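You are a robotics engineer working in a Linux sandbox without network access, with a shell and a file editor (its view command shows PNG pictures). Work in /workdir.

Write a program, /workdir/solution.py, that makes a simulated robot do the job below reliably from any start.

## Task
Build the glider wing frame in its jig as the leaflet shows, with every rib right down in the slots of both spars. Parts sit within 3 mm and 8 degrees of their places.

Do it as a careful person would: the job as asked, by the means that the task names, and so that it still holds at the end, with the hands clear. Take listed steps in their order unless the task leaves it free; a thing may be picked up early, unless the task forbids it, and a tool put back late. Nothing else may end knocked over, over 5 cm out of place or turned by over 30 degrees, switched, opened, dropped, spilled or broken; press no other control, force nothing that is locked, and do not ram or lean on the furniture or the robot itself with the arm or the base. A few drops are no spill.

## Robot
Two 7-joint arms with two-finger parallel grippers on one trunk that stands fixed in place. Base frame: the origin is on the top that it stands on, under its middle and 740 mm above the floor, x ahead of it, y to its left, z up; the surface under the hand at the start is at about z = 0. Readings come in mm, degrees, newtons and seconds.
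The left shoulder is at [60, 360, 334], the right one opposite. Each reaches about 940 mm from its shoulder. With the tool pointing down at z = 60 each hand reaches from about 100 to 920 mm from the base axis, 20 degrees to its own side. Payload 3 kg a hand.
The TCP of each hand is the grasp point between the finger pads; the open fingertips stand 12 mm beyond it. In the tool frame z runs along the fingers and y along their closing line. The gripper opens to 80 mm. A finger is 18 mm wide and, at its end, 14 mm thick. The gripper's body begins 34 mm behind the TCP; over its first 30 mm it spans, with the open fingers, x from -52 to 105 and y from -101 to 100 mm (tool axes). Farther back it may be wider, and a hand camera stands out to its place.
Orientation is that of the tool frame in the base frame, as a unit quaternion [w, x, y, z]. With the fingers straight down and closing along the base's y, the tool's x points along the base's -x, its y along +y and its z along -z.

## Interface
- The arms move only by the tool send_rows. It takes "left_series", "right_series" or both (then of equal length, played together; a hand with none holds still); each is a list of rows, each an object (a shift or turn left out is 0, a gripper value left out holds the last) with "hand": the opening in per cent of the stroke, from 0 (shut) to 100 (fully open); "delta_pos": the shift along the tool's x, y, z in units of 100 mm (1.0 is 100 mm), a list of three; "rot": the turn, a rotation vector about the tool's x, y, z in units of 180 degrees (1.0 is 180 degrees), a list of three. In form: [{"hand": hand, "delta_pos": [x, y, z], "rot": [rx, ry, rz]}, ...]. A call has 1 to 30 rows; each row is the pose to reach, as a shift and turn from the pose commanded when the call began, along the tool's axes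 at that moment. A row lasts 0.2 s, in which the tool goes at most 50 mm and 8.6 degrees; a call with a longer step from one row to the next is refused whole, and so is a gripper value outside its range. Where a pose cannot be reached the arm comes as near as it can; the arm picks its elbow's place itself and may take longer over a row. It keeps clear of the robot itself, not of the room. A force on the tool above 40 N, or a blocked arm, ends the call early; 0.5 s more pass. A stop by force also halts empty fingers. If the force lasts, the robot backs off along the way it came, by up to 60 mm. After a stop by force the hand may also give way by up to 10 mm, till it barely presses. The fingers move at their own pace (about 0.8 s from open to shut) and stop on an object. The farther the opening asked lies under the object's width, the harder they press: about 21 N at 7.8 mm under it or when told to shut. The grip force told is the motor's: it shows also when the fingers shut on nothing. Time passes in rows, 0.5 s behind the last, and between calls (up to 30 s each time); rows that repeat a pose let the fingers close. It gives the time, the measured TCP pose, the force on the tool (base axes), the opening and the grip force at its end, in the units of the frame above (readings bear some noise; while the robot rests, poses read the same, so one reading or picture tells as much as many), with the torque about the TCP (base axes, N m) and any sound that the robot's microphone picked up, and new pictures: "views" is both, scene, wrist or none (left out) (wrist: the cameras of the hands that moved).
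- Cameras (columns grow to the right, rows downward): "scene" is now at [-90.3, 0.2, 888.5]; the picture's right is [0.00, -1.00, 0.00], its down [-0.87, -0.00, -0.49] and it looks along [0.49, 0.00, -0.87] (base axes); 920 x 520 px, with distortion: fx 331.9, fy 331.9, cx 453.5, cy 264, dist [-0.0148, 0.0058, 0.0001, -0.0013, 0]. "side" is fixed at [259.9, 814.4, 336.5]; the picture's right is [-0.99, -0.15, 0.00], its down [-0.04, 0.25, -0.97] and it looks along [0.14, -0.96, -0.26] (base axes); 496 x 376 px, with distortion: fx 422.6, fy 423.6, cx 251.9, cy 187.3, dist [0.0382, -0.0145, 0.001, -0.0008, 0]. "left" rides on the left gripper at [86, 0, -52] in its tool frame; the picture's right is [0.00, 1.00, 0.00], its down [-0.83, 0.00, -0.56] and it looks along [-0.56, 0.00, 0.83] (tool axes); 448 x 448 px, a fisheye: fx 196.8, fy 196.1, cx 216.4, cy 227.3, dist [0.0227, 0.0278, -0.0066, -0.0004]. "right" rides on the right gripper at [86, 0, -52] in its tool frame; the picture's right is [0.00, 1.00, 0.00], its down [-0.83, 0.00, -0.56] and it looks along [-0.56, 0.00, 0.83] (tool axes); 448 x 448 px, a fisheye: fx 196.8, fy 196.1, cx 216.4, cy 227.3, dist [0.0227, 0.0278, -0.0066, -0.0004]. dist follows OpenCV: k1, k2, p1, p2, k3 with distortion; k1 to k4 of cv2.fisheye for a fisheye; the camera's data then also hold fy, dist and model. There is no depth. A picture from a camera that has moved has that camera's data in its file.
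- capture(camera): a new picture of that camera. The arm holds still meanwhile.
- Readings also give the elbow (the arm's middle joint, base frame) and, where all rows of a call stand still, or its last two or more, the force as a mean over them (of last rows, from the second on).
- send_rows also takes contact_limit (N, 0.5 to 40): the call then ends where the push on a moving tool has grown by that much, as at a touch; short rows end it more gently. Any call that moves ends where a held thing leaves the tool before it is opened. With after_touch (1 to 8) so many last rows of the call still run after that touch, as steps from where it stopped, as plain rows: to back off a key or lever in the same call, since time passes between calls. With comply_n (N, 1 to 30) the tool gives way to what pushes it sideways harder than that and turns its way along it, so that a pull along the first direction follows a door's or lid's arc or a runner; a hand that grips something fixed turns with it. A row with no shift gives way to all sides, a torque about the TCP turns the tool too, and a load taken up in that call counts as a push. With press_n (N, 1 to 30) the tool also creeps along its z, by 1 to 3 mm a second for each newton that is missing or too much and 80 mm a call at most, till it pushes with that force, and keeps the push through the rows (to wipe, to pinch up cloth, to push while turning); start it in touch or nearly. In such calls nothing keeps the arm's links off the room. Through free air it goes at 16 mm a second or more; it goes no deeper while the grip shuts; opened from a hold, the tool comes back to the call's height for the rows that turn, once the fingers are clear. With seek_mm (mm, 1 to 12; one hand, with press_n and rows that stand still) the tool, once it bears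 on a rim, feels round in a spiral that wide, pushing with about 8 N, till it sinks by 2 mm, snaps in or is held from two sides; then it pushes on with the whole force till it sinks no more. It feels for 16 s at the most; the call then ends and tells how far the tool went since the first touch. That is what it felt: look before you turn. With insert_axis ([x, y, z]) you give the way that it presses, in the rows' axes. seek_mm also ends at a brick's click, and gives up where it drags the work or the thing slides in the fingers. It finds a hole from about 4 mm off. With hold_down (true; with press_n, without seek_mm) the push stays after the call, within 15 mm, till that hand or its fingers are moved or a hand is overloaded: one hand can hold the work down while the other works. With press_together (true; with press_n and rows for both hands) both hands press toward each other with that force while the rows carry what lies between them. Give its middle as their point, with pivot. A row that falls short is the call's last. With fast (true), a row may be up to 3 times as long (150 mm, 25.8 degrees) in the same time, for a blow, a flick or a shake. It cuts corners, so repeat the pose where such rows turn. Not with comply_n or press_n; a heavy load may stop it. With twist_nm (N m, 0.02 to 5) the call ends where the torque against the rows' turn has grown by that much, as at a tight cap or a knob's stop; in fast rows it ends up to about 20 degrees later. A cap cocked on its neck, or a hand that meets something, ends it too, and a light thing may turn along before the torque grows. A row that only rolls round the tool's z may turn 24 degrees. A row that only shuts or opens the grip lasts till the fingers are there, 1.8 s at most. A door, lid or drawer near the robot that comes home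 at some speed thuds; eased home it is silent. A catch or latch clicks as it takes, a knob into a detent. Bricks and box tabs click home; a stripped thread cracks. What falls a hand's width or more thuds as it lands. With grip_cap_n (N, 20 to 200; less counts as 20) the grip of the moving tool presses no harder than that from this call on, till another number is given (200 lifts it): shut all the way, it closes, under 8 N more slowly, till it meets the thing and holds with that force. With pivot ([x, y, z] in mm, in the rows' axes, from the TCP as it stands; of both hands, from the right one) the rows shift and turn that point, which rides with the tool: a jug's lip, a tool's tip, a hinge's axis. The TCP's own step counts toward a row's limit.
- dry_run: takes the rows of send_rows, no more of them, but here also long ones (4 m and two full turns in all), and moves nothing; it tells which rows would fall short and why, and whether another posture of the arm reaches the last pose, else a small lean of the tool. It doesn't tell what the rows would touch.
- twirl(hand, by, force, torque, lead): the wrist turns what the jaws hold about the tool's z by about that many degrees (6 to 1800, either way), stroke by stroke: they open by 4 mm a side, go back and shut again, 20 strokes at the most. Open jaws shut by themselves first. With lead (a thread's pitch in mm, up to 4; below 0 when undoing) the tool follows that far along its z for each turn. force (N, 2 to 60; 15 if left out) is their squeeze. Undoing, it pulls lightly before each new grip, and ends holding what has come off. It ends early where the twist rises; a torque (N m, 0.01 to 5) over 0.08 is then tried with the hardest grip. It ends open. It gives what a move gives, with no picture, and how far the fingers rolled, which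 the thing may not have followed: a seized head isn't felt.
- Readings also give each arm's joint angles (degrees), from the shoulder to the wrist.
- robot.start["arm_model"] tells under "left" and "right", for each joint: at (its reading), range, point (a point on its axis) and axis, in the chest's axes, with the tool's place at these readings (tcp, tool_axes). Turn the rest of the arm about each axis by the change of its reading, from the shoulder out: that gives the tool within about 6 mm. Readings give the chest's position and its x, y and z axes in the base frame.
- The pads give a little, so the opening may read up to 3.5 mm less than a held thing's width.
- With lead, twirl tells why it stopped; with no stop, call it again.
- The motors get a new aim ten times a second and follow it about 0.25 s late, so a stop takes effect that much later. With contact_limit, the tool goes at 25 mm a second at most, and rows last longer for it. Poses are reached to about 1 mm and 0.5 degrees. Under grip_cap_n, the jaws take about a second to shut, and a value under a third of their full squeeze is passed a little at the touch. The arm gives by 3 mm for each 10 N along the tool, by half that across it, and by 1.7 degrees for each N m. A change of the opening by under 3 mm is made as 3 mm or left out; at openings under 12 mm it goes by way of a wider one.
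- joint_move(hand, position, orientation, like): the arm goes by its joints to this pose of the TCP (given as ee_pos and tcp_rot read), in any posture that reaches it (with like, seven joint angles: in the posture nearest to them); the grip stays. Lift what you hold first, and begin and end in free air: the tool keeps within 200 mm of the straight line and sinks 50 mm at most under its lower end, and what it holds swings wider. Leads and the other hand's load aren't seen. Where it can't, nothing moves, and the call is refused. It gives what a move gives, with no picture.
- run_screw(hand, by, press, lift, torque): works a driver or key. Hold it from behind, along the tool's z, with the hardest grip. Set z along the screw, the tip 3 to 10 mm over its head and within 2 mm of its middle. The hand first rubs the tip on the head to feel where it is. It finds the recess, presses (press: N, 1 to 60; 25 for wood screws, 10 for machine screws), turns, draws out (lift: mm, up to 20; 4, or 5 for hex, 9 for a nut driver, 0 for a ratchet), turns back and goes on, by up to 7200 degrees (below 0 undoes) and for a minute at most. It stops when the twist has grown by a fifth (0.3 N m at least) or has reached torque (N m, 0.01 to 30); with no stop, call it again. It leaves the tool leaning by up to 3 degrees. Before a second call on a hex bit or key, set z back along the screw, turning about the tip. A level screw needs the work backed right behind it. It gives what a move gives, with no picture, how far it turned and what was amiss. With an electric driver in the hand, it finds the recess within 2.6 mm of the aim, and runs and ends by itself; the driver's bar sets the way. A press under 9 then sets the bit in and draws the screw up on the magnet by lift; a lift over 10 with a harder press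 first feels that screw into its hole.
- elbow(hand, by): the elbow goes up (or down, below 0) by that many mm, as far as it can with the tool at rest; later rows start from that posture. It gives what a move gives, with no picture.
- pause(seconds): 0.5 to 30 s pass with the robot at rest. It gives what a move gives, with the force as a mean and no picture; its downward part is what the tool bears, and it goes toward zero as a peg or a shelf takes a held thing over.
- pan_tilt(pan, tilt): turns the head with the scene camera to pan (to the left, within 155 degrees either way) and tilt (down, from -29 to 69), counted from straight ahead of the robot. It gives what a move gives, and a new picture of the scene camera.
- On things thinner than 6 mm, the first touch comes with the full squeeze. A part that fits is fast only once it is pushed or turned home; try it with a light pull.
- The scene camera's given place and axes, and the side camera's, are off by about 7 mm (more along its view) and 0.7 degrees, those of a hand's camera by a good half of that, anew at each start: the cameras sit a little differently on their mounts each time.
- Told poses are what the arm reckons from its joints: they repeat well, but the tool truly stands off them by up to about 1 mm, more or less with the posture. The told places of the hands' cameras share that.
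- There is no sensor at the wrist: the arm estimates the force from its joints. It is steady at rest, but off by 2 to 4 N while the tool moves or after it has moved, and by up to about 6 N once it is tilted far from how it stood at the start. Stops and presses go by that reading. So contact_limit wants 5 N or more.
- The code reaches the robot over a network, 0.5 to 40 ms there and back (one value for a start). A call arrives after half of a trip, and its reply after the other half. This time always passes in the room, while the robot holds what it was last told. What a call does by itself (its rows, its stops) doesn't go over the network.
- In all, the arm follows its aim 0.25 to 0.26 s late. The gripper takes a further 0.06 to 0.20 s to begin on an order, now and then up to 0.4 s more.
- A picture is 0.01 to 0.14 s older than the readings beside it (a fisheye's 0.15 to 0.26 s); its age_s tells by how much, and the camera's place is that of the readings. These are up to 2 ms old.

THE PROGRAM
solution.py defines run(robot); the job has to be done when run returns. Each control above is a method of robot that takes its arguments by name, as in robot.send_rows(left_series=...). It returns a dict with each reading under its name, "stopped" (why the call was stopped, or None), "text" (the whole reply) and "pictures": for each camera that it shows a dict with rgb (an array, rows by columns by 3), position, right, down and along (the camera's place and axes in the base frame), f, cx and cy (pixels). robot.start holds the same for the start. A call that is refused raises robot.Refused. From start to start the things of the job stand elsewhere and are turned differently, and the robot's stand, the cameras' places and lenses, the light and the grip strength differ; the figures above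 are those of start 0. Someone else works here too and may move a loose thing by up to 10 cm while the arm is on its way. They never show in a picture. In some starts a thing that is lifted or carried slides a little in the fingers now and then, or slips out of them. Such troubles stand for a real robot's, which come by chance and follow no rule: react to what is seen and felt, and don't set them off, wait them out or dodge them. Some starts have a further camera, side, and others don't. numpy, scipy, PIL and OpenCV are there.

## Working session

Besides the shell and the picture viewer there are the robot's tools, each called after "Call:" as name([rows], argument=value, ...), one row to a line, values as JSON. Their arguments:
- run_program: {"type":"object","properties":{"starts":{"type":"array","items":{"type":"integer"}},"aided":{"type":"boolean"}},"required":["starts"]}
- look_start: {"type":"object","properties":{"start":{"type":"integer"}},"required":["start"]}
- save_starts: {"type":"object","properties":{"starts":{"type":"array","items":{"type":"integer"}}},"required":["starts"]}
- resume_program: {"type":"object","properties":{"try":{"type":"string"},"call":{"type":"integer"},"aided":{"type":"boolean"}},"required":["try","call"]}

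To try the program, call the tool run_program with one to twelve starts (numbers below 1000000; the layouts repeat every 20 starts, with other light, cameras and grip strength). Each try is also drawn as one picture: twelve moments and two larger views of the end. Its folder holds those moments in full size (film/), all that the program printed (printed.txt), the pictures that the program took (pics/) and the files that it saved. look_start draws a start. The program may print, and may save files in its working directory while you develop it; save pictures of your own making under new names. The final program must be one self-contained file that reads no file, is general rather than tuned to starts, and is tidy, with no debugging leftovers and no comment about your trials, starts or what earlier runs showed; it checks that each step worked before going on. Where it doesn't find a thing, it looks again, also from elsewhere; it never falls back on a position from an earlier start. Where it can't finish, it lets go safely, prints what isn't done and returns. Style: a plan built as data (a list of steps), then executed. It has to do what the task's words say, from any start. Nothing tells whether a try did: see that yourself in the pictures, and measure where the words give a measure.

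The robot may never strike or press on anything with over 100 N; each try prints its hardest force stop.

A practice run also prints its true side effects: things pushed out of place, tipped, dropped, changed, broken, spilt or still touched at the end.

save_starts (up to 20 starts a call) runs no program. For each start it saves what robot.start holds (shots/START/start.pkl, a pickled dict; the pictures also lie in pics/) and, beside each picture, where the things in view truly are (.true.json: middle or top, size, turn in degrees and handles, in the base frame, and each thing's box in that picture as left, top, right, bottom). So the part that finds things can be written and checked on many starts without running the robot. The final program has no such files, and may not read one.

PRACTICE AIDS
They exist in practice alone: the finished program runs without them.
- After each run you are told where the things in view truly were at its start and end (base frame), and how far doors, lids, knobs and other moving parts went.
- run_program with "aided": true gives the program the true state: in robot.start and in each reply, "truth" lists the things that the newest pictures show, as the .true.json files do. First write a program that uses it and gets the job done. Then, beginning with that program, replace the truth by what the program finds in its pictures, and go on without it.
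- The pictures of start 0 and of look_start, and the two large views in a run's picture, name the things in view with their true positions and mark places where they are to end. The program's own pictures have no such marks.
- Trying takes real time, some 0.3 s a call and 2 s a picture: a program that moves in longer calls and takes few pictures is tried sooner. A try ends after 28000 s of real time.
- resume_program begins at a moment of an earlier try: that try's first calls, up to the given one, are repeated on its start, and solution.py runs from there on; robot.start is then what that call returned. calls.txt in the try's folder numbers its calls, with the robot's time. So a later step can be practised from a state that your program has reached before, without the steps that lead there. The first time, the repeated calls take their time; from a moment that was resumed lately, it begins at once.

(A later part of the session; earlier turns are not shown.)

View /workdir/z.png

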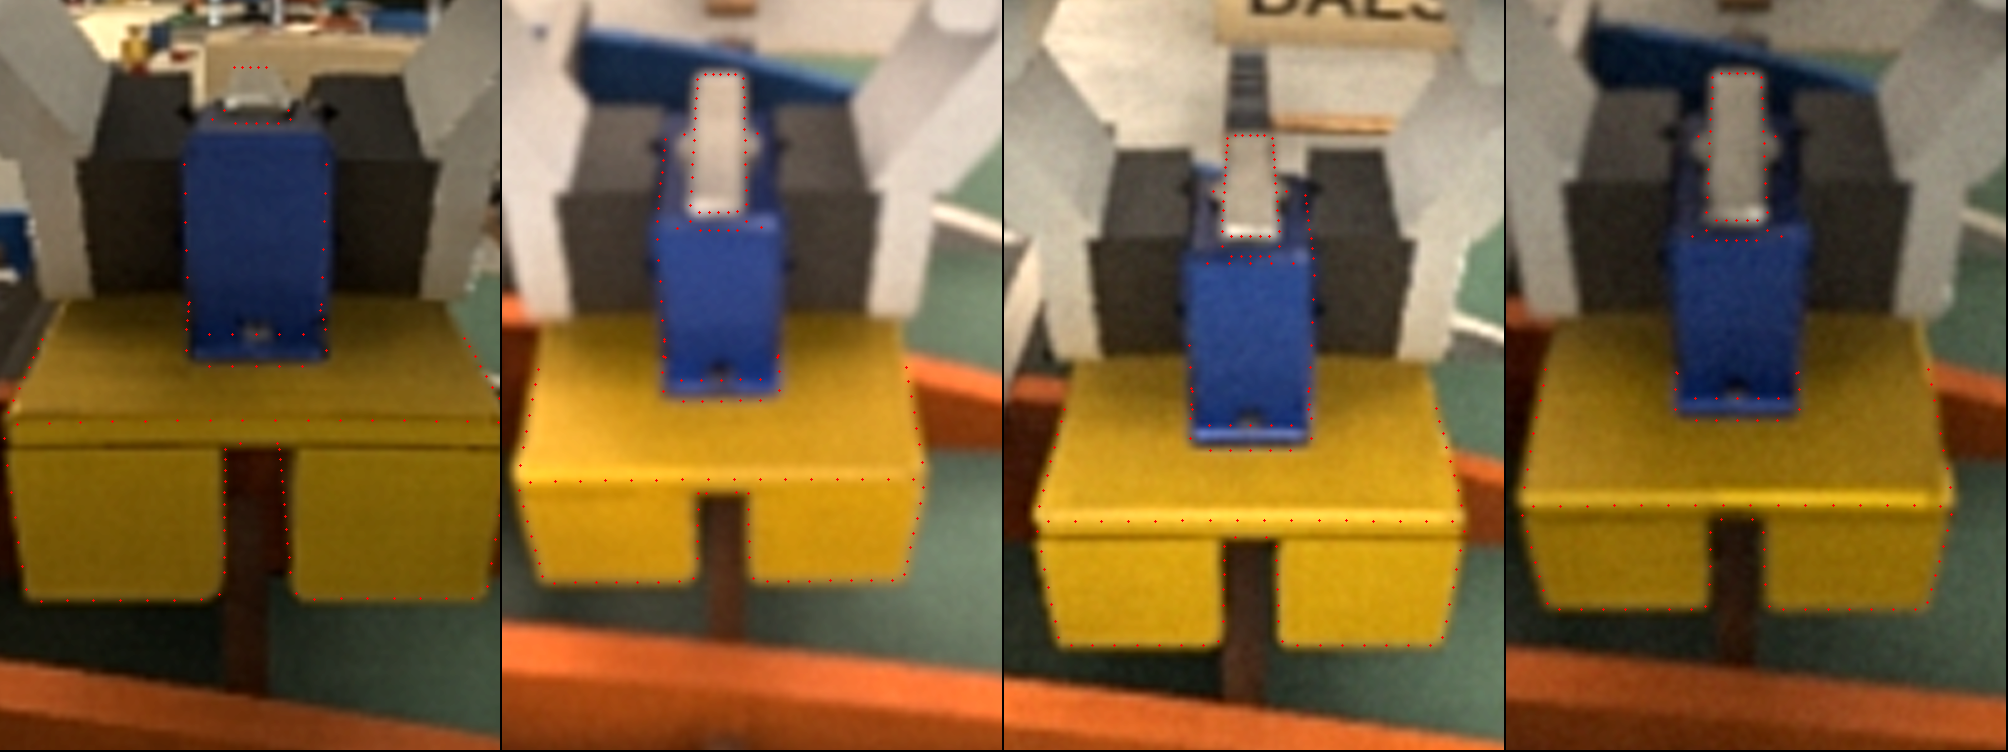

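```bash
cd /workdir && wc -l src/*.py && cat src/a_geometry.py src/b_vision.py
```

```text
  159 src/a_geometry.py
  259 src/b_vision.py
  153 src/c_kit.py
  129 src/d_arm.py
  475 src/e_bench.py
   51 src/f_plan.py
 1226 total
import copy
import itertools
from dataclasses import dataclass

import cv2
import numpy as np
from scipy.ndimage import gaussian_filter1d
from scipy.optimize import least_squares
from scipy.spatial.transform import Rotation

# ---------------------------------------------------------------- geometry (mm, degrees)

X, Y, Z = np.eye(3)


def turn(axis, degrees):
    return Rotation.from_rotvec(np.radians(degrees) * np.asarray(axis, float)).as_matrix()


def unit(v):
    return v / (np.linalg.norm(v, axis=-1, keepdims=True) + 1e-12)


def ramp(value, low, high):
    return np.clip((value - low) / (high - low), 0, 1)


class Pose:
    """A rigid motion: first the turn R, then the shift p."""

    def __init__(self, p=(0, 0, 0), R=np.eye(3)):
        self.p, self.R = np.array(p, float), np.array(R, float)

    def __call__(self, points):
        return np.asarray(points, float) @ self.R.T + self.p

    def __mul__(self, other):
        return Pose(self(other.p), self.R @ other.R)

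    def inv(self):
        return Pose(-self.R.T @ self.p, self.R.T)

    def shifted(self, by):
        return Pose(self.p + by, self.R)

    def nudged(self, step):
        """Moved along and about its own axes: three shifts, three turns."""
        return self * Pose(step[:3], Rotation.from_rotvec(np.radians(step[3:6])).as_matrix())

    def to(self, other):
        """The step for nudged() that leads to the other pose."""
        d = self.inv() * other
        return np.r_[d.p, np.degrees(Rotation.from_matrix(d.R).as_rotvec())]

    def off(self, other):
        """Distance and angle to the other pose."""
        return np.linalg.norm(self.to(other).reshape(2, 3), axis=1)

    @property
    def yaw(self):
        return float(np.degrees(np.arctan2(self.R[1, 0], self.R[0, 0])))


class Prism:
    """An outline in its frame's x-z plane (counter-clockwise), drawn out along y from y0 to y1."""

    def __init__(self, outline, y0, y1, frame=Pose()):
        self.outline, self.frame = np.array(outline, float), frame
        self.low = np.insert(self.outline.min(0), 1, y0)
        self.high = np.insert(self.outline.max(0), 1, y1)
        self.mask = np.zeros(np.ceil((self.high - self.low)[::-2] * 4 + 9).astype(int), np.uint8)
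        cv2.fillPoly(self.mask, [np.round((self.outline - self.low[::2] + 1) * 64).astype(np.int32)], 1, shift=4)
        self.mask = cv2.erode(self.mask, np.ones((3, 3), np.uint8))

    def blocks(self, start, end):
        """Which of the sight lines from the points start to the point end pass through it."""
        way = np.where(np.abs(end - start) < 1e-6, 1e-6, end - start)
        a, b = (self.low + 0.2 - start) / way, (self.high - 0.2 - start) / way
        enter, leave = np.minimum(a, b).max(1).clip(0), np.maximum(a, b).min(1).clip(None, 1)
        hit = enter < leave
        if hit.any():
            t = enter[hit, None] + (leave - enter)[hit, None] * np.linspace(0, 1, 24)
            inside = start[hit, None] + way[hit, None] * t[..., None]
            cell = np.round((inside - self.low + 1) * 4).astype(int)
            hit[hit] = self.mask[cell[..., 2], cell[..., 0]].any(1)
        return hit

    def edges(self, spacing):
        """Rows of a point on an edge, the edge's direction and the normals of its two faces; and a weight for each row.

        A long straight edge weighs no more than one of 16 points.
        """
        corners = np.insert(self.outline, 1, 0, axis=1)
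        sides = np.roll(corners, -1, 0) - corners
        normals = np.cross(Y, unit(sides))
        y0, y1 = self.low[1], self.high[1]
        edges = []
        for corner, side, normal, before in zip(corners, sides, normals, np.roll(normals, 1, 0)):
            n = int(round(np.linalg.norm(side) / spacing))
            edges += [[(corner + (i + 0.5) / n * side + y * Y, unit(side), normal, s * Y) for i in range(n)] for y, s in ((y0, -1), (y1, 1))]
            n = max(int(12.5 / spacing), int(round((y1 - y0) / spacing)), 1)
            edges.append([(corner + y * Y, Y, normal, before) for y in np.linspace(y0, y1, n + 2)[1:-1]])
        rows = np.array([row for edge in edges for row in edge]) @ self.frame.R.T
        rows[:, 0] += self.frame.p
        return rows, [min(1, 16 / len(edge)) for edge in edges for _ in edge]


def box(x0, x1, y0, y1, z0, z1, frame=Pose()):
    return Prism([(x0, z0), (x1, z0), (x1, z1), (x0, z1)], y0, y1, frame)


class Shape:
    """A body made of prisms, with points along its edges."""

    def __init__(self, *prisms, spacing=2.5):
        self.prisms = prisms
        rows, self.weight = map(np.concatenate, zip(*[prism.edges(spacing) for prism in prisms]))
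        self.points, self.along, self.face_a, self.face_b = rows.transpose(1, 0, 2)

    def lengthwise(self):
        """The shape for a view along it: edges that run with the view, close to its middle, do not count."""
        shape = copy.copy(self)
        shape.weight = self.weight * ((np.abs(self.along[:, 1]) > 0.9) | (np.abs(self.points[:, 1]) > 10))
        return shape


def joined(bodies):
    """One shape made of the bodies, a list of (shape, pose)."""
    return Shape(*[Prism(p.outline, p.low[1], p.high[1], pose * p.frame) for shape, pose in bodies for p in shape.prisms])


def hidden(points, eye, bodies):
    """Which points are hidden from the eye by the bodies."""
    out = np.zeros(len(points), bool)
    for shape, pose in bodies:
        for prism in shape.prisms:
            back = (pose * prism.frame).inv()
            out |= prism.blocks(back(points), back(eye))
    return out


def clearance(points, bodies):
    """The least distance from the points to boxes round the bodies; below 0 where they overlap."""
    least = np.inf
    for shape, pose in bodies:
        for prism in shape.prisms:
            local = (pose * prism.frame).inv()(points)
            beyond = np.maximum(prism.low - local, local - prism.high)
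            least = min(least, (np.linalg.norm(beyond.clip(0), axis=1) + beyond.max(1).clip(None, 0)).min())
    return least


def between(start, end, pace, turn_pace):
    """Evenly spaced poses from start (left out) to end, at most pace and turn_pace apart."""
    step = start.to(end)
    count = int(np.ceil(max(*(start.off(end) / (pace, turn_pace)), 1)))
    return [start.nudged(step * (n + 1) / count) for n in range(count)]


# ---------------------------------------------------------------- vision


@dataclass(frozen=True)
class Paint:
    """A colour: its tint under white light, and its brightness against the surroundings."""
    tint: tuple
    leeway: float
    darkest: float = 0.0
    brightest: float = 99.0


class View:
    """A picture in linear light, with its lens and the camera's pose (axes: right, down, along)."""

    def __init__(self, picture):
        self.pose = Pose(picture['position'], np.c_[picture['right'], picture['down'], picture['along']])
        self.focal = np.array([picture['f'], picture.get('fy', picture['f'])])
        self.centre = np.array([picture['cx'], picture['cy']])
        self.dist = np.asarray(picture['dist'], float)
        self.fisheye = picture.get('model') == 'fisheye'
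        self.rgb = np.asarray(picture['rgb'], np.uint8)
        self.light = cv2.GaussianBlur((self.rgb.astype(np.float32) / 255) ** 2.2, (0, 0), 0.7) + 5e-4
        self.covers = []

    def project(self, points):
        x, y, z = np.moveaxis(self.pose.inv()(points), -1, 0)
        k = self.dist
        if self.fisheye:
            r = np.hypot(x, y) + 1e-9
            t = np.minimum(np.arctan2(r, z), 1.6)
            s = t * (1 + t**2 * (k[0] + t**2 * (k[1] + t**2 * (k[2] + t**2 * k[3])))) / r
            u, v = x * s, y * s
        else:
            x, y = (np.clip(c / np.maximum(z, 1.0), -2, 2) for c in (x, y))
            r2 = x * x + y * y
            s = 1 + r2 * (k[0] + r2 * (k[1] + r2 * k[4]))
            u = x * s + 2 * k[2] * x * y + k[3] * (r2 + 2 * x * x)
            v = y * s + k[2] * (r2 + 2 * y * y) + 2 * k[3] * x * y
        return np.stack([u, v], -1) * self.focal + self.centre

    def inside(self, pixels):
        height, width = self.rgb.shape[:2]
        ok = (pixels > 3).all(-1) & (pixels < (width - 4, height - 4)).all(-1)
        return ok & (np.linalg.norm(pixels - self.centre, axis=-1) < (1.1 if self.fisheye else 2) * self.focal[0])

    def shows(self, points, bodies):
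        """Which points are in the picture and hidden neither by the hand nor by the bodies."""
        ok = self.inside(self.project(points))
        ok[ok] = ~hidden(points[ok], self.pose.p, self.covers + bodies)
        return ok

    def read(self, pixels, image):
        """The image's values at these pixels, in the pixels' shape."""
        flat = pixels.reshape(-1, 2).astype(np.float32)
        grid = np.resize(flat, (len(flat) // 1024 + 1, 1024, 2))
        values = cv2.remap(image, grid, None, cv2.INTER_LINEAR, borderMode=cv2.BORDER_REPLICATE)
        return values.reshape(grid.shape[0] * 1024, -1)[:len(flat)].reshape(pixels.shape[:-1] + image.shape[2:])

    def likeness(self, paint):
        """An image, 0 to 1, of how much each pixel looks like the paint."""
        level = self.light.mean(2)
        tint = self.light / level[..., None]
        greyish = (np.ptp(tint, axis=2) < 0.8) & (tint[..., 1] < 1.1) & (level > 0.01) & (level < 0.8)
        tint = tint / np.median(tint[greyish], axis=0)
        tint = tint / tint.mean(2, keepdims=True) - 1
        wanted = np.array(paint.tint) - 1
        strength = np.clip(tint @ wanted / (wanted @ wanted + 1e-6), 0.65, 1.5)
        miss = np.linalg.norm(tint - strength[..., None] * wanted, axis=2)
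        window = 2 * int(70 * self.focal[0] / max(self.pose.p[2] * 1.2, 100)) + 1
        around = cv2.medianBlur((255 * level.clip(0, 1) ** (1 / 2.2)).astype(np.uint8), window)
        contrast = level / ((around / 255) ** 2.2 + 1e-3)
        lit = ramp(contrast, 0.7 * paint.darkest, paint.darkest + 1e-3) * ramp(-contrast, -1.8 * paint.brightest, -paint.brightest)
        return (lit * np.exp(-((miss / paint.leeway) ** 2))).astype(np.float32)

    def uncovered(self, bodies):
        """An image that is 0 where the hand or the bodies are, and 1 elsewhere."""
        height, width = self.rgb.shape[:2]
        pixels = np.stack(np.meshgrid(np.arange(1.0, width + 1, 3), np.arange(1.0, height + 1, 3)), -1)
        lens = cv2.fisheye if self.fisheye else cv2
        rays = lens.undistortPoints(((pixels - self.centre) / self.focal).reshape(-1, 1, 2), np.eye(3), self.dist)[:, 0]
        far = self.pose(2000 * unit(np.c_[rays, np.ones(len(rays))]))
        free = ~hidden(far, self.pose.p, self.covers + bodies).reshape(pixels.shape[:2])
        return cv2.erode(free.repeat(3, 0).repeat(3, 1)[:height, :width].astype(np.uint8), np.ones((3, 3), np.uint8))


def sweep(views, paint, probes, others, centre, span, cell, yaws, lifts=(0,)):
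    """Slides a pattern of probes (x, y, z, weight) over the table, within span of the centre.

    Returns the peaks, best first, as (score, pose).
    """
    images = [view.likeness(paint) * view.uncovered(others) for view in views]
    n, margin = int(span / cell), int(np.hypot(*probes[:, :2].T).max() / cell) + 2
    ticks = cell * np.arange(-n - margin, n + margin + 1)
    ground = np.stack(np.meshgrid(centre[0] + ticks, centre[1] + ticks, [0.0], indexing='ij'), -1)[:, :, 0]
    layers = {}

    def layer(z):
        if z not in layers:
            pixels = [view.project(ground + z * Z) for view in views]
            inside = [view.inside(p) for view, p in zip(views, pixels)]
            total = sum(view.read(p, image) * ok for view, p, image, ok in zip(views, pixels, images, inside))
            layers[z] = (total / np.maximum(sum(inside), 1)).astype(np.float32)
        return layers[z]

    poses = list(itertools.product(lifts, yaws))
    best, which = np.full((2 * n + 1,) * 2, -9, np.float32), np.zeros((2 * n + 1,) * 2, int)
    for number, (lift, yaw) in enumerate(poses):
        score = np.zeros_like(best)
        cells = np.round(probes[:, :3] @ turn(Z, yaw).T[:, :2] / cell).astype(int) + margin
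        for (i, j), (z, weight) in zip(cells, probes[:, 2:]):
            score = cv2.scaleAdd(layer(cell * round((z + lift) / cell))[i:i + 2 * n + 1, j:j + 2 * n + 1], weight, score)
        which[score > best] = number
        best = np.maximum(best, score)
    peaks = np.argwhere((best == cv2.dilate(best, np.ones((9, 9), np.uint8))) & (best > 0.1))
    found = []
    for i, j in sorted(peaks, key=lambda ij: -best[tuple(ij)])[:60]:
        lift, yaw = poses[which[i, j]]
        found.append((float(best[i, j]), Pose(ground[i + margin, j + margin] + lift * Z, turn(Z, yaw))))
    return found


def image_normals(view, points, along):
    pixels = view.project(points)
    tangent = unit(view.project(points + 0.2 * along) - pixels)
    return pixels, np.stack([-tangent[..., 1], tangent[..., 0]], -1)


def summit(values, steps, best):
    """Where each row of values peaks, to a fraction of a step, given the index best of its top."""
    left, top, right = (values[np.arange(len(best)), best + i] for i in (-1, 0, 1))
    return steps[best] + 0.5 * (steps[1] - steps[0]) * ((left - right) / (left - 2 * top + right - 1e-9)).clip(-1, 1), top


def profiles(view, pixels, normals, steps):
    """The light along each normal, scaled so that its differences count about as grey levels do."""
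    light = view.read(pixels[:, None] + normals[:, None] * steps[:, None], view.light)
    return 116 * light / (light.mean((1, 2), keepdims=True) + 0.004) ** 0.55


def edge_profiles(view, pixels, normals, reach):
    """Offsets (px) along the normals, the change of colour at each, and where that change peaks."""
    steps = np.arange(-reach - 1.0, reach + 1.01, 0.5)
    light = profiles(view, pixels, normals, steps)
    slope = np.linalg.norm(light[:, 2:] - light[:, :-2], axis=2)
    peaks = np.pad((slope[:, 1:-1] >= slope[:, :-2]) & (slope[:, 1:-1] >= slope[:, 2:]), ((0, 0), (1, 1)))
    return steps[1:-1], slope, peaks


def find_edges(view, pixels, normals, reach):
    """Offset (px) and strength of the best colour edge along each normal."""
    steps, slope, peaks = edge_profiles(view, pixels, normals, reach)
    merit = peaks * np.sqrt(slope) * np.exp(-0.5 * (steps / reach) ** 2)
    offset, strength = summit(slope, steps, merit.argmax(1).clip(1))
    return offset, strength * peaks.any(1)


def find_lines(view, pixels, normals, reach):
    """Offset (px) and strength of the clearest thin line along each normal."""
    steps = np.arange(-reach - 4.0, reach + 4.01, 0.5)
    beside = normals[:, ::-1] * (1, -1)
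    light = gaussian_filter1d(np.mean([profiles(view, pixels + s * beside, normals, steps) for s in (-1, 0, 1)], 0), 2, axis=1)
    mid = light[:, 7:-7]
    ridge = np.sqrt(((mid - light[:, :-14]) * (mid - light[:, 14:])).sum(2).clip(0))
    return summit(ridge, steps[7:-7], ridge[:, 1:-1].argmax(1) + 1)


def seen_edges(shape, pose, view, others):
    """The shape's edge points that the view shows.

    Returns their pixels, their outward normals, how far each of the six steps moves them along these,
    which of them lie on the silhouette, and their weights.
    """
    sight = unit(pose.inv()(view.pose.p) - shape.points)
    a, b = (sight * shape.face_a).sum(1), (sight * shape.face_b).sum(1)
    rim = (a > 0) != (b > 0)
    crease = (np.minimum(a, b) > 0.2) & ((shape.face_a * shape.face_b).sum(1) < 0.6)
    index = np.flatnonzero((rim | crease) & (np.abs((sight * shape.along).sum(1)) < 0.97))
    index = index[view.shows(pose(shape.points[index] + 0.4 * sight[index]), [(shape, pose)] + others)]
    points = shape.points[index]
    pixels, normals = image_normals(view, pose(points), shape.along[index] @ pose.R.T)
    outward = view.project(pose(points + 0.1 * (shape.face_a + shape.face_b)[index])) - pixels
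    normals[(normals * outward).sum(1) < 0] *= -1
    slope = [((view.project(pose.nudged(0.01 * e)(points)) - pixels) * normals).sum(1) / 0.01 for e in np.eye(6)]
    return pixels, normals, np.stack(slope, 1), rim[index], shape.weight[index]


def align(shape, paint, pose, views, others, spans, blur=1.0, doubt=0.01):
    """Tries a grid of steps, up to spans either way, for the shape that lies best on edges and round the paint.

    doubt is what a step to the end of a span costs.
    """
    count = min(41, int(3e4 ** (1 / np.count_nonzero(spans)))) | 1
    steps = np.array(list(itertools.product(*[np.linspace(-span, span, count if span else 1) for span in spans])), np.float32)
    score = -doubt * ((steps / np.maximum(spans, 1e-3)) ** 2).sum(1)
    for view in views:
        pixels, normals, slope, rim, worth = seen_edges(shape, pose, view, others)
        offsets, change, peaks = edge_profiles(view, pixels, normals, 40)
        painted = view.read(pixels[:, None] + normals[:, None] * offsets[:, None], view.likeness(paint))
        enclosed = rim[:, None] * (np.roll(painted, 4, 1) - np.roll(painted, -4, 1))
        merit = gaussian_filter1d(5 * blur * peaks * ramp(change, 2, 8) + 0.5 * enclosed, 2 * blur, axis=1)
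        for row, moves in zip(merit * worth[:, None], slope):
            score += np.interp(steps @ moves, offsets, row) / max(worth.sum(), 50)
    return pose.nudged(steps[score.argmax()])


def refine(shape, pose, views, others, freedom, reaches=(3, 2, 2, 1.5, 1.5)):
    """Fits the shape's edges to the views. freedom: how far each of the six steps may be off.

    Returns the pose and the least share of its edges that a view bears out.
    """
    first, freedom = pose, np.maximum(np.asarray(freedom, float), 1e-3)
    for reach in reaches:
        found = []
        for number, view in enumerate(views):
            pixels, normals, slope, _, worth = seen_edges(shape, pose, view, others)
            found.append((slope, worth, *find_edges(view, pixels, normals, reach), np.full(len(worth), number)))
        slope, worth, offset, strength, view_of = map(np.concatenate, zip(*found))
        step, drift = np.zeros(6), first.to(pose)
        for _ in range(4):
            miss = offset - slope @ step
            weight = worth * ramp(strength, 2, 10) / (1 + (miss / (0.25 * reach)) ** 2) ** 2
            step = np.linalg.solve((slope.T * weight) @ slope + np.diag(freedom**-2), (slope.T * weight) @ offset - drift / freedom**2)
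        pose = pose.nudged(step)
    matched = worth * (np.abs(miss) < 0.8) * (strength > 3)
    return pose, min(matched[view_of == n].sum() / max(worth[view_of == n].sum(), 20) for n in range(len(views)))


def fit_lines(lines, pose, views, others, freedom, camera_freedom, reaches):
    """Fits printed lines (points, directions) to the views, and with them the camera's seat on its mount.

    The views' poses are corrected. Returns the pose and the share of the lines that was found.
    """
    leeway = np.maximum(np.r_[freedom, camera_freedom], 1e-3)
    told = [view.pose for view in views]

    def settle(steps):
        for view, at in zip(views, told):
            view.pose = at.nudged(steps[6:])
        return pose.nudged(steps[:6])

    def misses(steps):
        at = settle(steps)
        return np.concatenate([((view.project(at(points)) - pixels) * normals).sum(1) * weight
                               for view, (points, pixels, normals, weight) in zip(views, found)] + [0.2 * steps / leeway])

    steps = np.zeros(12)
    for reach in reaches:
        at, found = settle(steps), []
        for view in views:
            points, along = (a[view.shows(at(lines[0]), others)] for a in lines)
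            pixels, normals = image_normals(view, at(points), along @ at.R.T)
            offset, strength = find_lines(view, pixels, normals, reach)
            found.append((points, pixels + offset[:, None] * normals, normals, ramp(strength, 1, 4)))
        steps = least_squares(misses, steps, x_scale=leeway, loss='cauchy', f_scale=reach / 6, max_nfev=25).x
    matched = (np.abs(misses(steps)[:-12]) < 0.8) & (np.concatenate([f[3] for f in found]) > 0.5)
    return settle(steps), matched.sum() / max(len(matched), 50)
```

```bash
cd /workdir && cat src/c_kit.py src/d_arm.py
```

```text
# ---------------------------------------------------------------- the kit, as measured

ORANGE = Paint((2.45, 0.49, 0.07), 0.35, darkest=0.25)
WHITE = Paint((1.0, 1.0, 1.0), 0.25, darkest=1.7)
BLUE = Paint((0.19, 0.65, 2.16), 0.4)
YELLOW = Paint((1.85, 1.1, 0.05), 0.25)
GREEN = Paint((0.7, 1.25, 1.05), 0.14)
LIGHT_WOOD = Paint((1.45, 1.02, 0.53), 0.2, darkest=0.4)
DARK_WOOD = Paint((1.95, 0.75, 0.3), 0.35, brightest=0.6)
BLACK = Paint((1.0, 1.0, 1.0), 0.45, brightest=0.35)
INK = Paint((0.85, 1.1, 1.05), 0.4, brightest=0.55)

# The jig's frame: the origin is on the board, in the middle of the main spar's line; x points to the rear spar.
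BOARD_HEIGHT = 9.0
REAR_AT, TUBE_AT, TUBE_SEAT = 62.0, 22.0, 19.0
STATIONS = {30: 200, 90: 180, 150: 160}


def slot(at, width, mouth, floor):
    """Outline of a slot with a chamfered mouth, as met when going round the part."""
    s = np.sign(floor - mouth)
    side = [(width / 2 + 0.8, mouth), (width / 2, mouth + 1.2 * s), (width / 2, floor)]
    return [(at - s * a, b) for a, b in side] + [(at + s * a, b) for a, b in side[::-1]]


def spar_shape(height):
    slots = [p for at in (150, 90, 30, -30, -90, -150) for p in slot(at, 6.8, height, height / 2)]
    return Shape(Prism([(-170, 0), (170, 0), (170, height)] + slots + [(-170, height)], -2.5, 2.5))


def rib_top(x, chord, height):
    """Height of a rib's upper edge at x behind its main notch."""
    s = np.clip(x / chord + 0.3, 0, 1)
    nose = 0.3 + 0.7 * np.sqrt(np.clip(1 - (1 - s / 0.3) ** 2, 0, 1))
    tail = 0.03 + 9.7 * (0.2969 * s**0.5 - 0.126 * s - 0.3516 * s**2 + 0.2843 * s**3 - 0.1015 * s**4)
    return height * np.where(s < 0.3, nose, tail) + np.interp(s, (0, 0.07, 0.25, 0.43, 0.8, 1), (-0.15, -0.4, 0, -0.25, 0, 0.4))


def rib_shape(chord, height):
    s = np.array([0, .004, .012, .025, .05, .08, .12, .17, .23, .3, .37, .45, .55, .65, .75, .85, .93, 1])
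    x = (s - 0.3) * chord
    under = [(a, 0.3 * height * (1 - np.sqrt(1 - (1 - b / 0.17) ** 2))) for a, b in zip(x, s) if 0 < b < 0.18]
    top = [(a, rib_top(a, chord, height)) for a in x[::-1] if abs(a - TUBE_AT) > 7]
    notch = slot(TUBE_AT, 8.8, rib_top(TUBE_AT, chord, height), TUBE_SEAT)
    top = [p for p in top if p[0] > TUBE_AT] + notch + [p for p in top if p[0] < TUBE_AT]
    return Shape(Prism(under + slot(0, 5.8, 0, 10.3) + slot(REAR_AT, 5.8, 0, 7.3) + [(x[-1], 0)] + top, -3, 3))


def strokes(*ends):
    """Points and directions along printed lines, each given by its two ends."""
    rows = [(p, unit(np.subtract(b, a))) for a, b in ends for p in np.linspace(a, b, int(np.linalg.norm(np.subtract(b, a)) / 5) + 1)]
    return np.array(rows).transpose(1, 0, 2)


def pattern(yes, no):
    """Probes for sweep(): places that have the paint, and places that have not."""
    return np.array([(*p, 1 / len(yes)) for p in yes] + [(*p, -1 / len(no)) for p in no])


def rectangle(x0, x1, y0, y1, z, step=20):
    xs, ys = (np.arange(a + step / 2, b, step) for a, b in ((x0, x1), (y0, y1)))
    return [(x, y, z) for x in xs for y in (y0, y1)] + [(x, y, z) for x in (x0, x1) for y in ys]


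def top_pattern(shape):
    """Probes along the top of an upright part, beside it and beyond its ends."""
    x, y, z = shape.points.T
    ridge = [(at, z[np.abs(x - at) < 4].max()) for at in np.linspace(x.min() + 4, x.max() - 4, 14)]
    beyond = [(at + s * d, top) for s, (at, top) in ((-1, ridge[0]), (1, ridge[-1])) for d in (11, 15, 19, 23)]

    def pairs(places, apart):
        return [(at, s * apart, top) for at, top in places for s in (-1, 1)]

    return pattern(pairs(ridge, 0.6 * y.max()), pairs(ridge[::2], y.max() + 7) + pairs(beyond, 0.6 * y.max()))


def borders(panels, scale):
    """Points along the borders of the leaflet's panels, drawn to this scale about their middles."""
    corners = np.array(panels, float)
    corners = scale * corners + (1 - scale) * corners.mean(1, keepdims=True)
    points = np.concatenate([corners + t * (np.roll(corners, 1, 1) - corners) for t in (0.2, 0.5, 0.8)])
    return SHEET(np.insert(points.reshape(-1, 2), 2, 0, axis=1))


JIG_SHAPE = Shape(box(-73, 153, -193, 193, -BOARD_HEIGHT, 0), spacing=20)
JIG_RIM = Shape(*[box(x, x + 4, -193, 193, -BOARD_HEIGHT, 0) for x in (-73, 149)], spacing=1000)
JIG_PATTERN = pattern(rectangle(-63, 143, -183, 183, 0, 40) + [(x, y, 0) for x in (-10, 10, 23, 52, 72, 85) for y in (-60, 0, 60)],
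                      rectangle(-73, 153, -193, 193, 0, 40) + [(x, y, 0) for x in (0, REAR_AT) for y in range(-160, 161, 40)])
JIG_LINES = strokes(*[((a, s * y, 0), (b, s * y, 0)) for y, chord in STATIONS.items() for s in (-1, 1)
                      for a, b in ((5 - 0.3 * chord, -8), (8, 54), (70, 0.7 * chord - 5))],
                    *[((x, a, 0), (x, b, 0)) for x in (0, REAR_AT) for a, b in ((-82, -38), (-22, 22), (38, 82))])

# Beyond the racks the hands stay above the height of a carton, and they never leave the bench sideways.
KEEP_OUT = Shape(*[box(-900, 900, *sorted((s * near, s * 1500)), -100, top) for s in (-1, 1) for near, top in ((415, 45), (475, 1500))],
                 spacing=1000)

# The leaflet's frame: the origin is on the table, under the middle of the sheet's foot; x points away from the reader.
SHEET = Pose((0, 0, 6), turn(Y, -60))
LEAFLET_SHAPE = Shape(box(0, 300, -210, 210, -120, 0, SHEET), box(0, 193, -210, 210, 0, 4), spacing=20)
DARK_PANELS = [[(225, 196), (262, 167), (226, 75), (190, 103)], [(50, 62), (86, 31), (50, -61), (14, -30)],
               [(79, -75), (79, -192), (12, -192), (12, -75)]]
LEAFLET_PATTERN = pattern(borders(DARK_PANELS, 0.85), borders(DARK_PANELS, 1.15))


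@dataclass(eq=False)
class Kind:
    """A kind of part. Its frame: x along it, y across it, z up from its underside."""
    name: str
    paint: Paint
    shape: Shape    # the first prism bears the paint
    count: int
    width: float    # between the fingers
    grip: tuple     # where the TCP is on it
    openings: tuple
    leans: tuple    # (pitch, roll) that the hand may have on it, the best first
    reversible: bool = True

    def __post_init__(self):
        self.painted = Shape(self.shape.prisms[0])
        self.pattern = top_pattern(self.painted)
        low, high = self.painted.points.min(0), self.painted.points.max(0)
        self.middle, self.length = (low + high) / 2, high[0] - low[0]

    def turned(self, pose, yaw):
        """The pose turned about the part's middle."""
        return pose * Pose(self.middle - turn(Z, yaw) @ self.middle, turn(Z, yaw))

    def twins(self, pose):
        """The poses in which the part looks the same as in this one."""
        return [pose, self.turned(pose, 180)] if self.reversible else [pose]


def rib_kind(name, paint, chord, height):
    return Kind(name, paint, rib_shape(chord, height), 2, 6, (3.5, 0, 30), (20,), ((14, 0), (19, 0), (7, 0)), reversible=False)


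ACROSS = Pose(R=turn(Z, 90))
ROLLS = tuple((0, side * roll) for roll in (0, 8, 14, 19, 23, 27) for side in (1, -1))
SADDLE_SHAPE = Shape(Prism([(-20, 0)] + slot(0, 5.8, 0, 14) + [(20, 0), (20, 17), (-20, 17)], -26, 26, ACROSS),
                     box(-11.5, 11.5, -6, 6, 17, 35), box(-16, 16, -6, 6, 17, 19), box(-14, 14, -2.5, 2.5, 38, 40))

MAIN_SPAR = Kind('main spar', LIGHT_WOOD, spar_shape(20), 1, 5, (0, 0, 20), (22, 27), ROLLS)
REAR_SPAR = Kind('rear spar', DARK_WOOD, spar_shape(14), 1, 5, (0, 0, 14), (22, 16), ROLLS)
ORANGE_RIB = rib_kind('orange rib', ORANGE, 200, 31)
WHITE_RIB = rib_kind('white rib', WHITE, 180, 29)
BLUE_RIB = rib_kind('blue rib', BLUE, 160, 27)
TUBE = Kind('carbon tube', BLACK, Shape(box(-170, 170, -4, 4, 0, 8)), 1, 8, (0, 0, 15), (18, 14), ROLLS)
SADDLE = Kind('servo saddle', YELLOW, SADDLE_SHAPE, 1, 12, (0, 0, 34), (34,), ((0, 0), (10, 0), (-10, 0), (-20, 0)))
SADDLE_BY_ENDS = Kind('servo saddle', YELLOW, joined([(SADDLE_SHAPE, ACROSS.inv())]), 1, 52, (0, 0, 17), (68,),
                      tuple((pitch, 0) for pitch in (0, 10, -10, -18, -25)))
KINDS = [MAIN_SPAR, REAR_SPAR, ORANGE_RIB, WHITE_RIB, BLUE_RIB, TUBE, SADDLE]


# ---------------------------------------------------------------- the arms

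HAND_POINTS = Shape(
    Prism([(-102, -100), (102, -100), (102, -48), (98, -39), (88, -33.5), (-88, -33.5), (-98, -39), (-102, -48)], -26, 26, ACROSS),
    Prism([(26, -100), (108, -85), (108, -45), (72, -45)], -15, 15),
    box(-54, -26, -16, 16, -84, -42),
    Prism([(50 * np.cos(a), 50 * np.sin(a)) for a in np.radians(range(0, 360, 45))], -260, -100, Pose(R=turn(X, 90))),
    spacing=12).points
FINGER_POINTS = Shape(Prism([(0, 12), (0, -34), (26, -34), (26, -28), (14, -5), (14, 12)], -9, 9, ACROSS), spacing=3).points


def finger_points(opening):
    one = FINGER_POINTS + Y * opening / 2
    return np.r_[one, one * (1, -1, 1)]


def hand_cover(gap):
    """Palm and fingers as they hide things from the hand's camera, a little generous."""
    sections = [(11, gap / 2 - 0.3, gap / 2 + 17, -10, 13.5), (12, gap / 2 + 1, gap / 2 + 28, -36, -9)]
    fingers = [box(-half, half, *sorted((s * inner, s * outer)), z0, z1) for half, inner, outer, z0, z1 in sections for s in (-1, 1)]
    return Shape(*fingers, box(-30, 26, -104, 104, -110, -31), spacing=100)


def attitude(yaw=0, pitch=0, roll=0):
    """The tool pointing down, then turned and leant. Unturned, it has its camera on the robot's side."""
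    return turn(Z, yaw) @ turn(Y, pitch) @ turn(X, roll) @ turn(Y, 180)


def heading(tool):
    return float(np.degrees(np.arctan2(-tool.R[0, 1], tool.R[1, 1])))


class Trouble(Exception):
    """Something did not go as planned."""


class Arm:
    """One arm: its readings, the pose it was last sent to, its camera and what it holds."""

    def __init__(self, robot, side):
        self.robot, self.side = robot, side
        self.sign = 1 if side == 'left' else -1
        self.bias = np.zeros(3)
        self.read(robot.start)
        self.aim, self.rest = self.pose, self.joints
        self.mount = self.pose.inv() * View(robot.start['pictures'][side]).pose
        self.kind = self.held = self.source = None

    def read(self, reply):
        w, *xyz = reply[f'{self.side}_tcp_rot']
        self.pose = Pose(reply[f'{self.side}_ee_pos'] + self.bias, Rotation.from_quat([*xyz, w]).as_matrix())
        self.push = reply[f'{self.side}_force'][2]
        self.gap = reply[f'{self.side}_finger_gap']
        self.joints = list(reply[f'{self.side}_joint angles'])

    def correct(self, shift):
        """Shifts all readings, so that both arms agree on where things are."""
        self.bias, self.pose, self.aim = self.bias + shift, self.pose.shifted(shift), self.aim.shifted(shift)

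    def twist(self, tool):
        """About how far the last joint is from its middle in this pose."""
        return abs(np.degrees(np.arctan2(tool.p[1] - 360 * self.sign, tool.p[0] - 60)) - heading(tool))

    def strain(self, tool):
        """By how many mm or degrees the pose lies outside the arm's easy reach."""
        wrist = tool((0, 0, -210)) - (60, 360 * self.sign, 334)
        span = np.hypot(np.hypot(*wrist[:2]) - 88, wrist[2])
        return max(0, 235 - span, span - 690, self.twist(tool) - 150)

    def send(self, poses, opening=None, **options):
        """Sends the tool through the poses, one to a row, and returns the last reply."""
        hand = {} if opening is None else {'hand': opening / 0.8}
        for first in range(0, len(poses), 30):
            some = poses[first:first + 30]
            rows = [{'delta_pos': (step[:3] / 100).tolist(), 'rot': (step[3:] / 180).tolist(), **hand} for step in map(self.aim.to, some)]
            reply = self.robot.send_rows(**{f'{self.side}_series': rows}, **options)
            self.read(reply)
            self.aim = self.pose if reply['stopped'] else some[-1]
            if reply['stopped']:
                break
        if self.kind and self.gap < self.kind.width - 3:
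            name, self.kind = self.kind.name, None
            raise Trouble(f'the {name} has slipped out of the fingers')
        return reply

    def move(self, *goals, pace=45, opening=None, **options):
        """Moves through free air by way of the goals, and checks that the hand has arrived."""
        poses = [pose for start, end in zip((self.aim, *goals), goals) for pose in between(start, end, pace, 8)]
        stopped = self.send(poses, opening, **options)['stopped']
        if stopped or (self.aim.off(self.pose) > (4, 3)).any():
            self.aim = self.pose
            raise Trouble(f'the {self.side} hand did not arrive ({stopped or "out of reach"})')
        self.aim = self.aim.nudged(0.4 * self.aim.to(self.pose))

    def unwind(self):
        """Turns the shoulder back, so that the elbow stays in line with the hand and away from the room's walls."""
        if abs(self.joints[2] - self.rest[2]) > 15:
            x, y, z, w = Rotation.from_matrix(self.aim.R).as_quat().tolist()
            self.read(self.robot.joint_move(hand=self.side, position=(self.aim.p - self.bias).tolist(), orientation=[w, x, y, z],
                                            like=self.rest[:3] + self.joints[3:]))

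    def grip(self, opening):
        self.send([self.aim] * 4, opening)

    def look(self):
        view = View(self.send([self.aim] * 2, views='wrist')['pictures'][self.side])
        view.pose, view.covers = self.pose * self.mount, [(hand_cover(self.gap), self.pose)]
        return view

    def press(self, home, goal, force):
        """Sinks straight toward home, till goal mm above it or till it pushes with the force.

        Takes the push off again and returns the height reached.
        """
        rows, ease = (2, 0.5) if self.kind else (4, 2.0)
        free, drift = self.push, np.zeros(3)
        asked = height = self.pose.p[2] - home.p[2]
        while height > goal + 0.7 and asked > goal - 12 and self.push - free < force:
            asked -= np.clip(min(height - goal, 0.3 * (force + 2 - self.push + free)), 1.2, 3)
            drift = (drift - 0.5 * (self.pose.p - home.p) * (1, 1, 0)).clip(-1, 1)
            step = self.aim.to(home.shifted(drift + asked * Z))
            stopped = self.send([self.aim.nudged(step * (n + 1) / rows) for n in range(rows)])['stopped']
            height = min(height, self.pose.p[2] - home.p[2])
            if stopped:
                break
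        self.send([Pose(self.pose.p + ease * Z, self.aim.R)])
        return height
```

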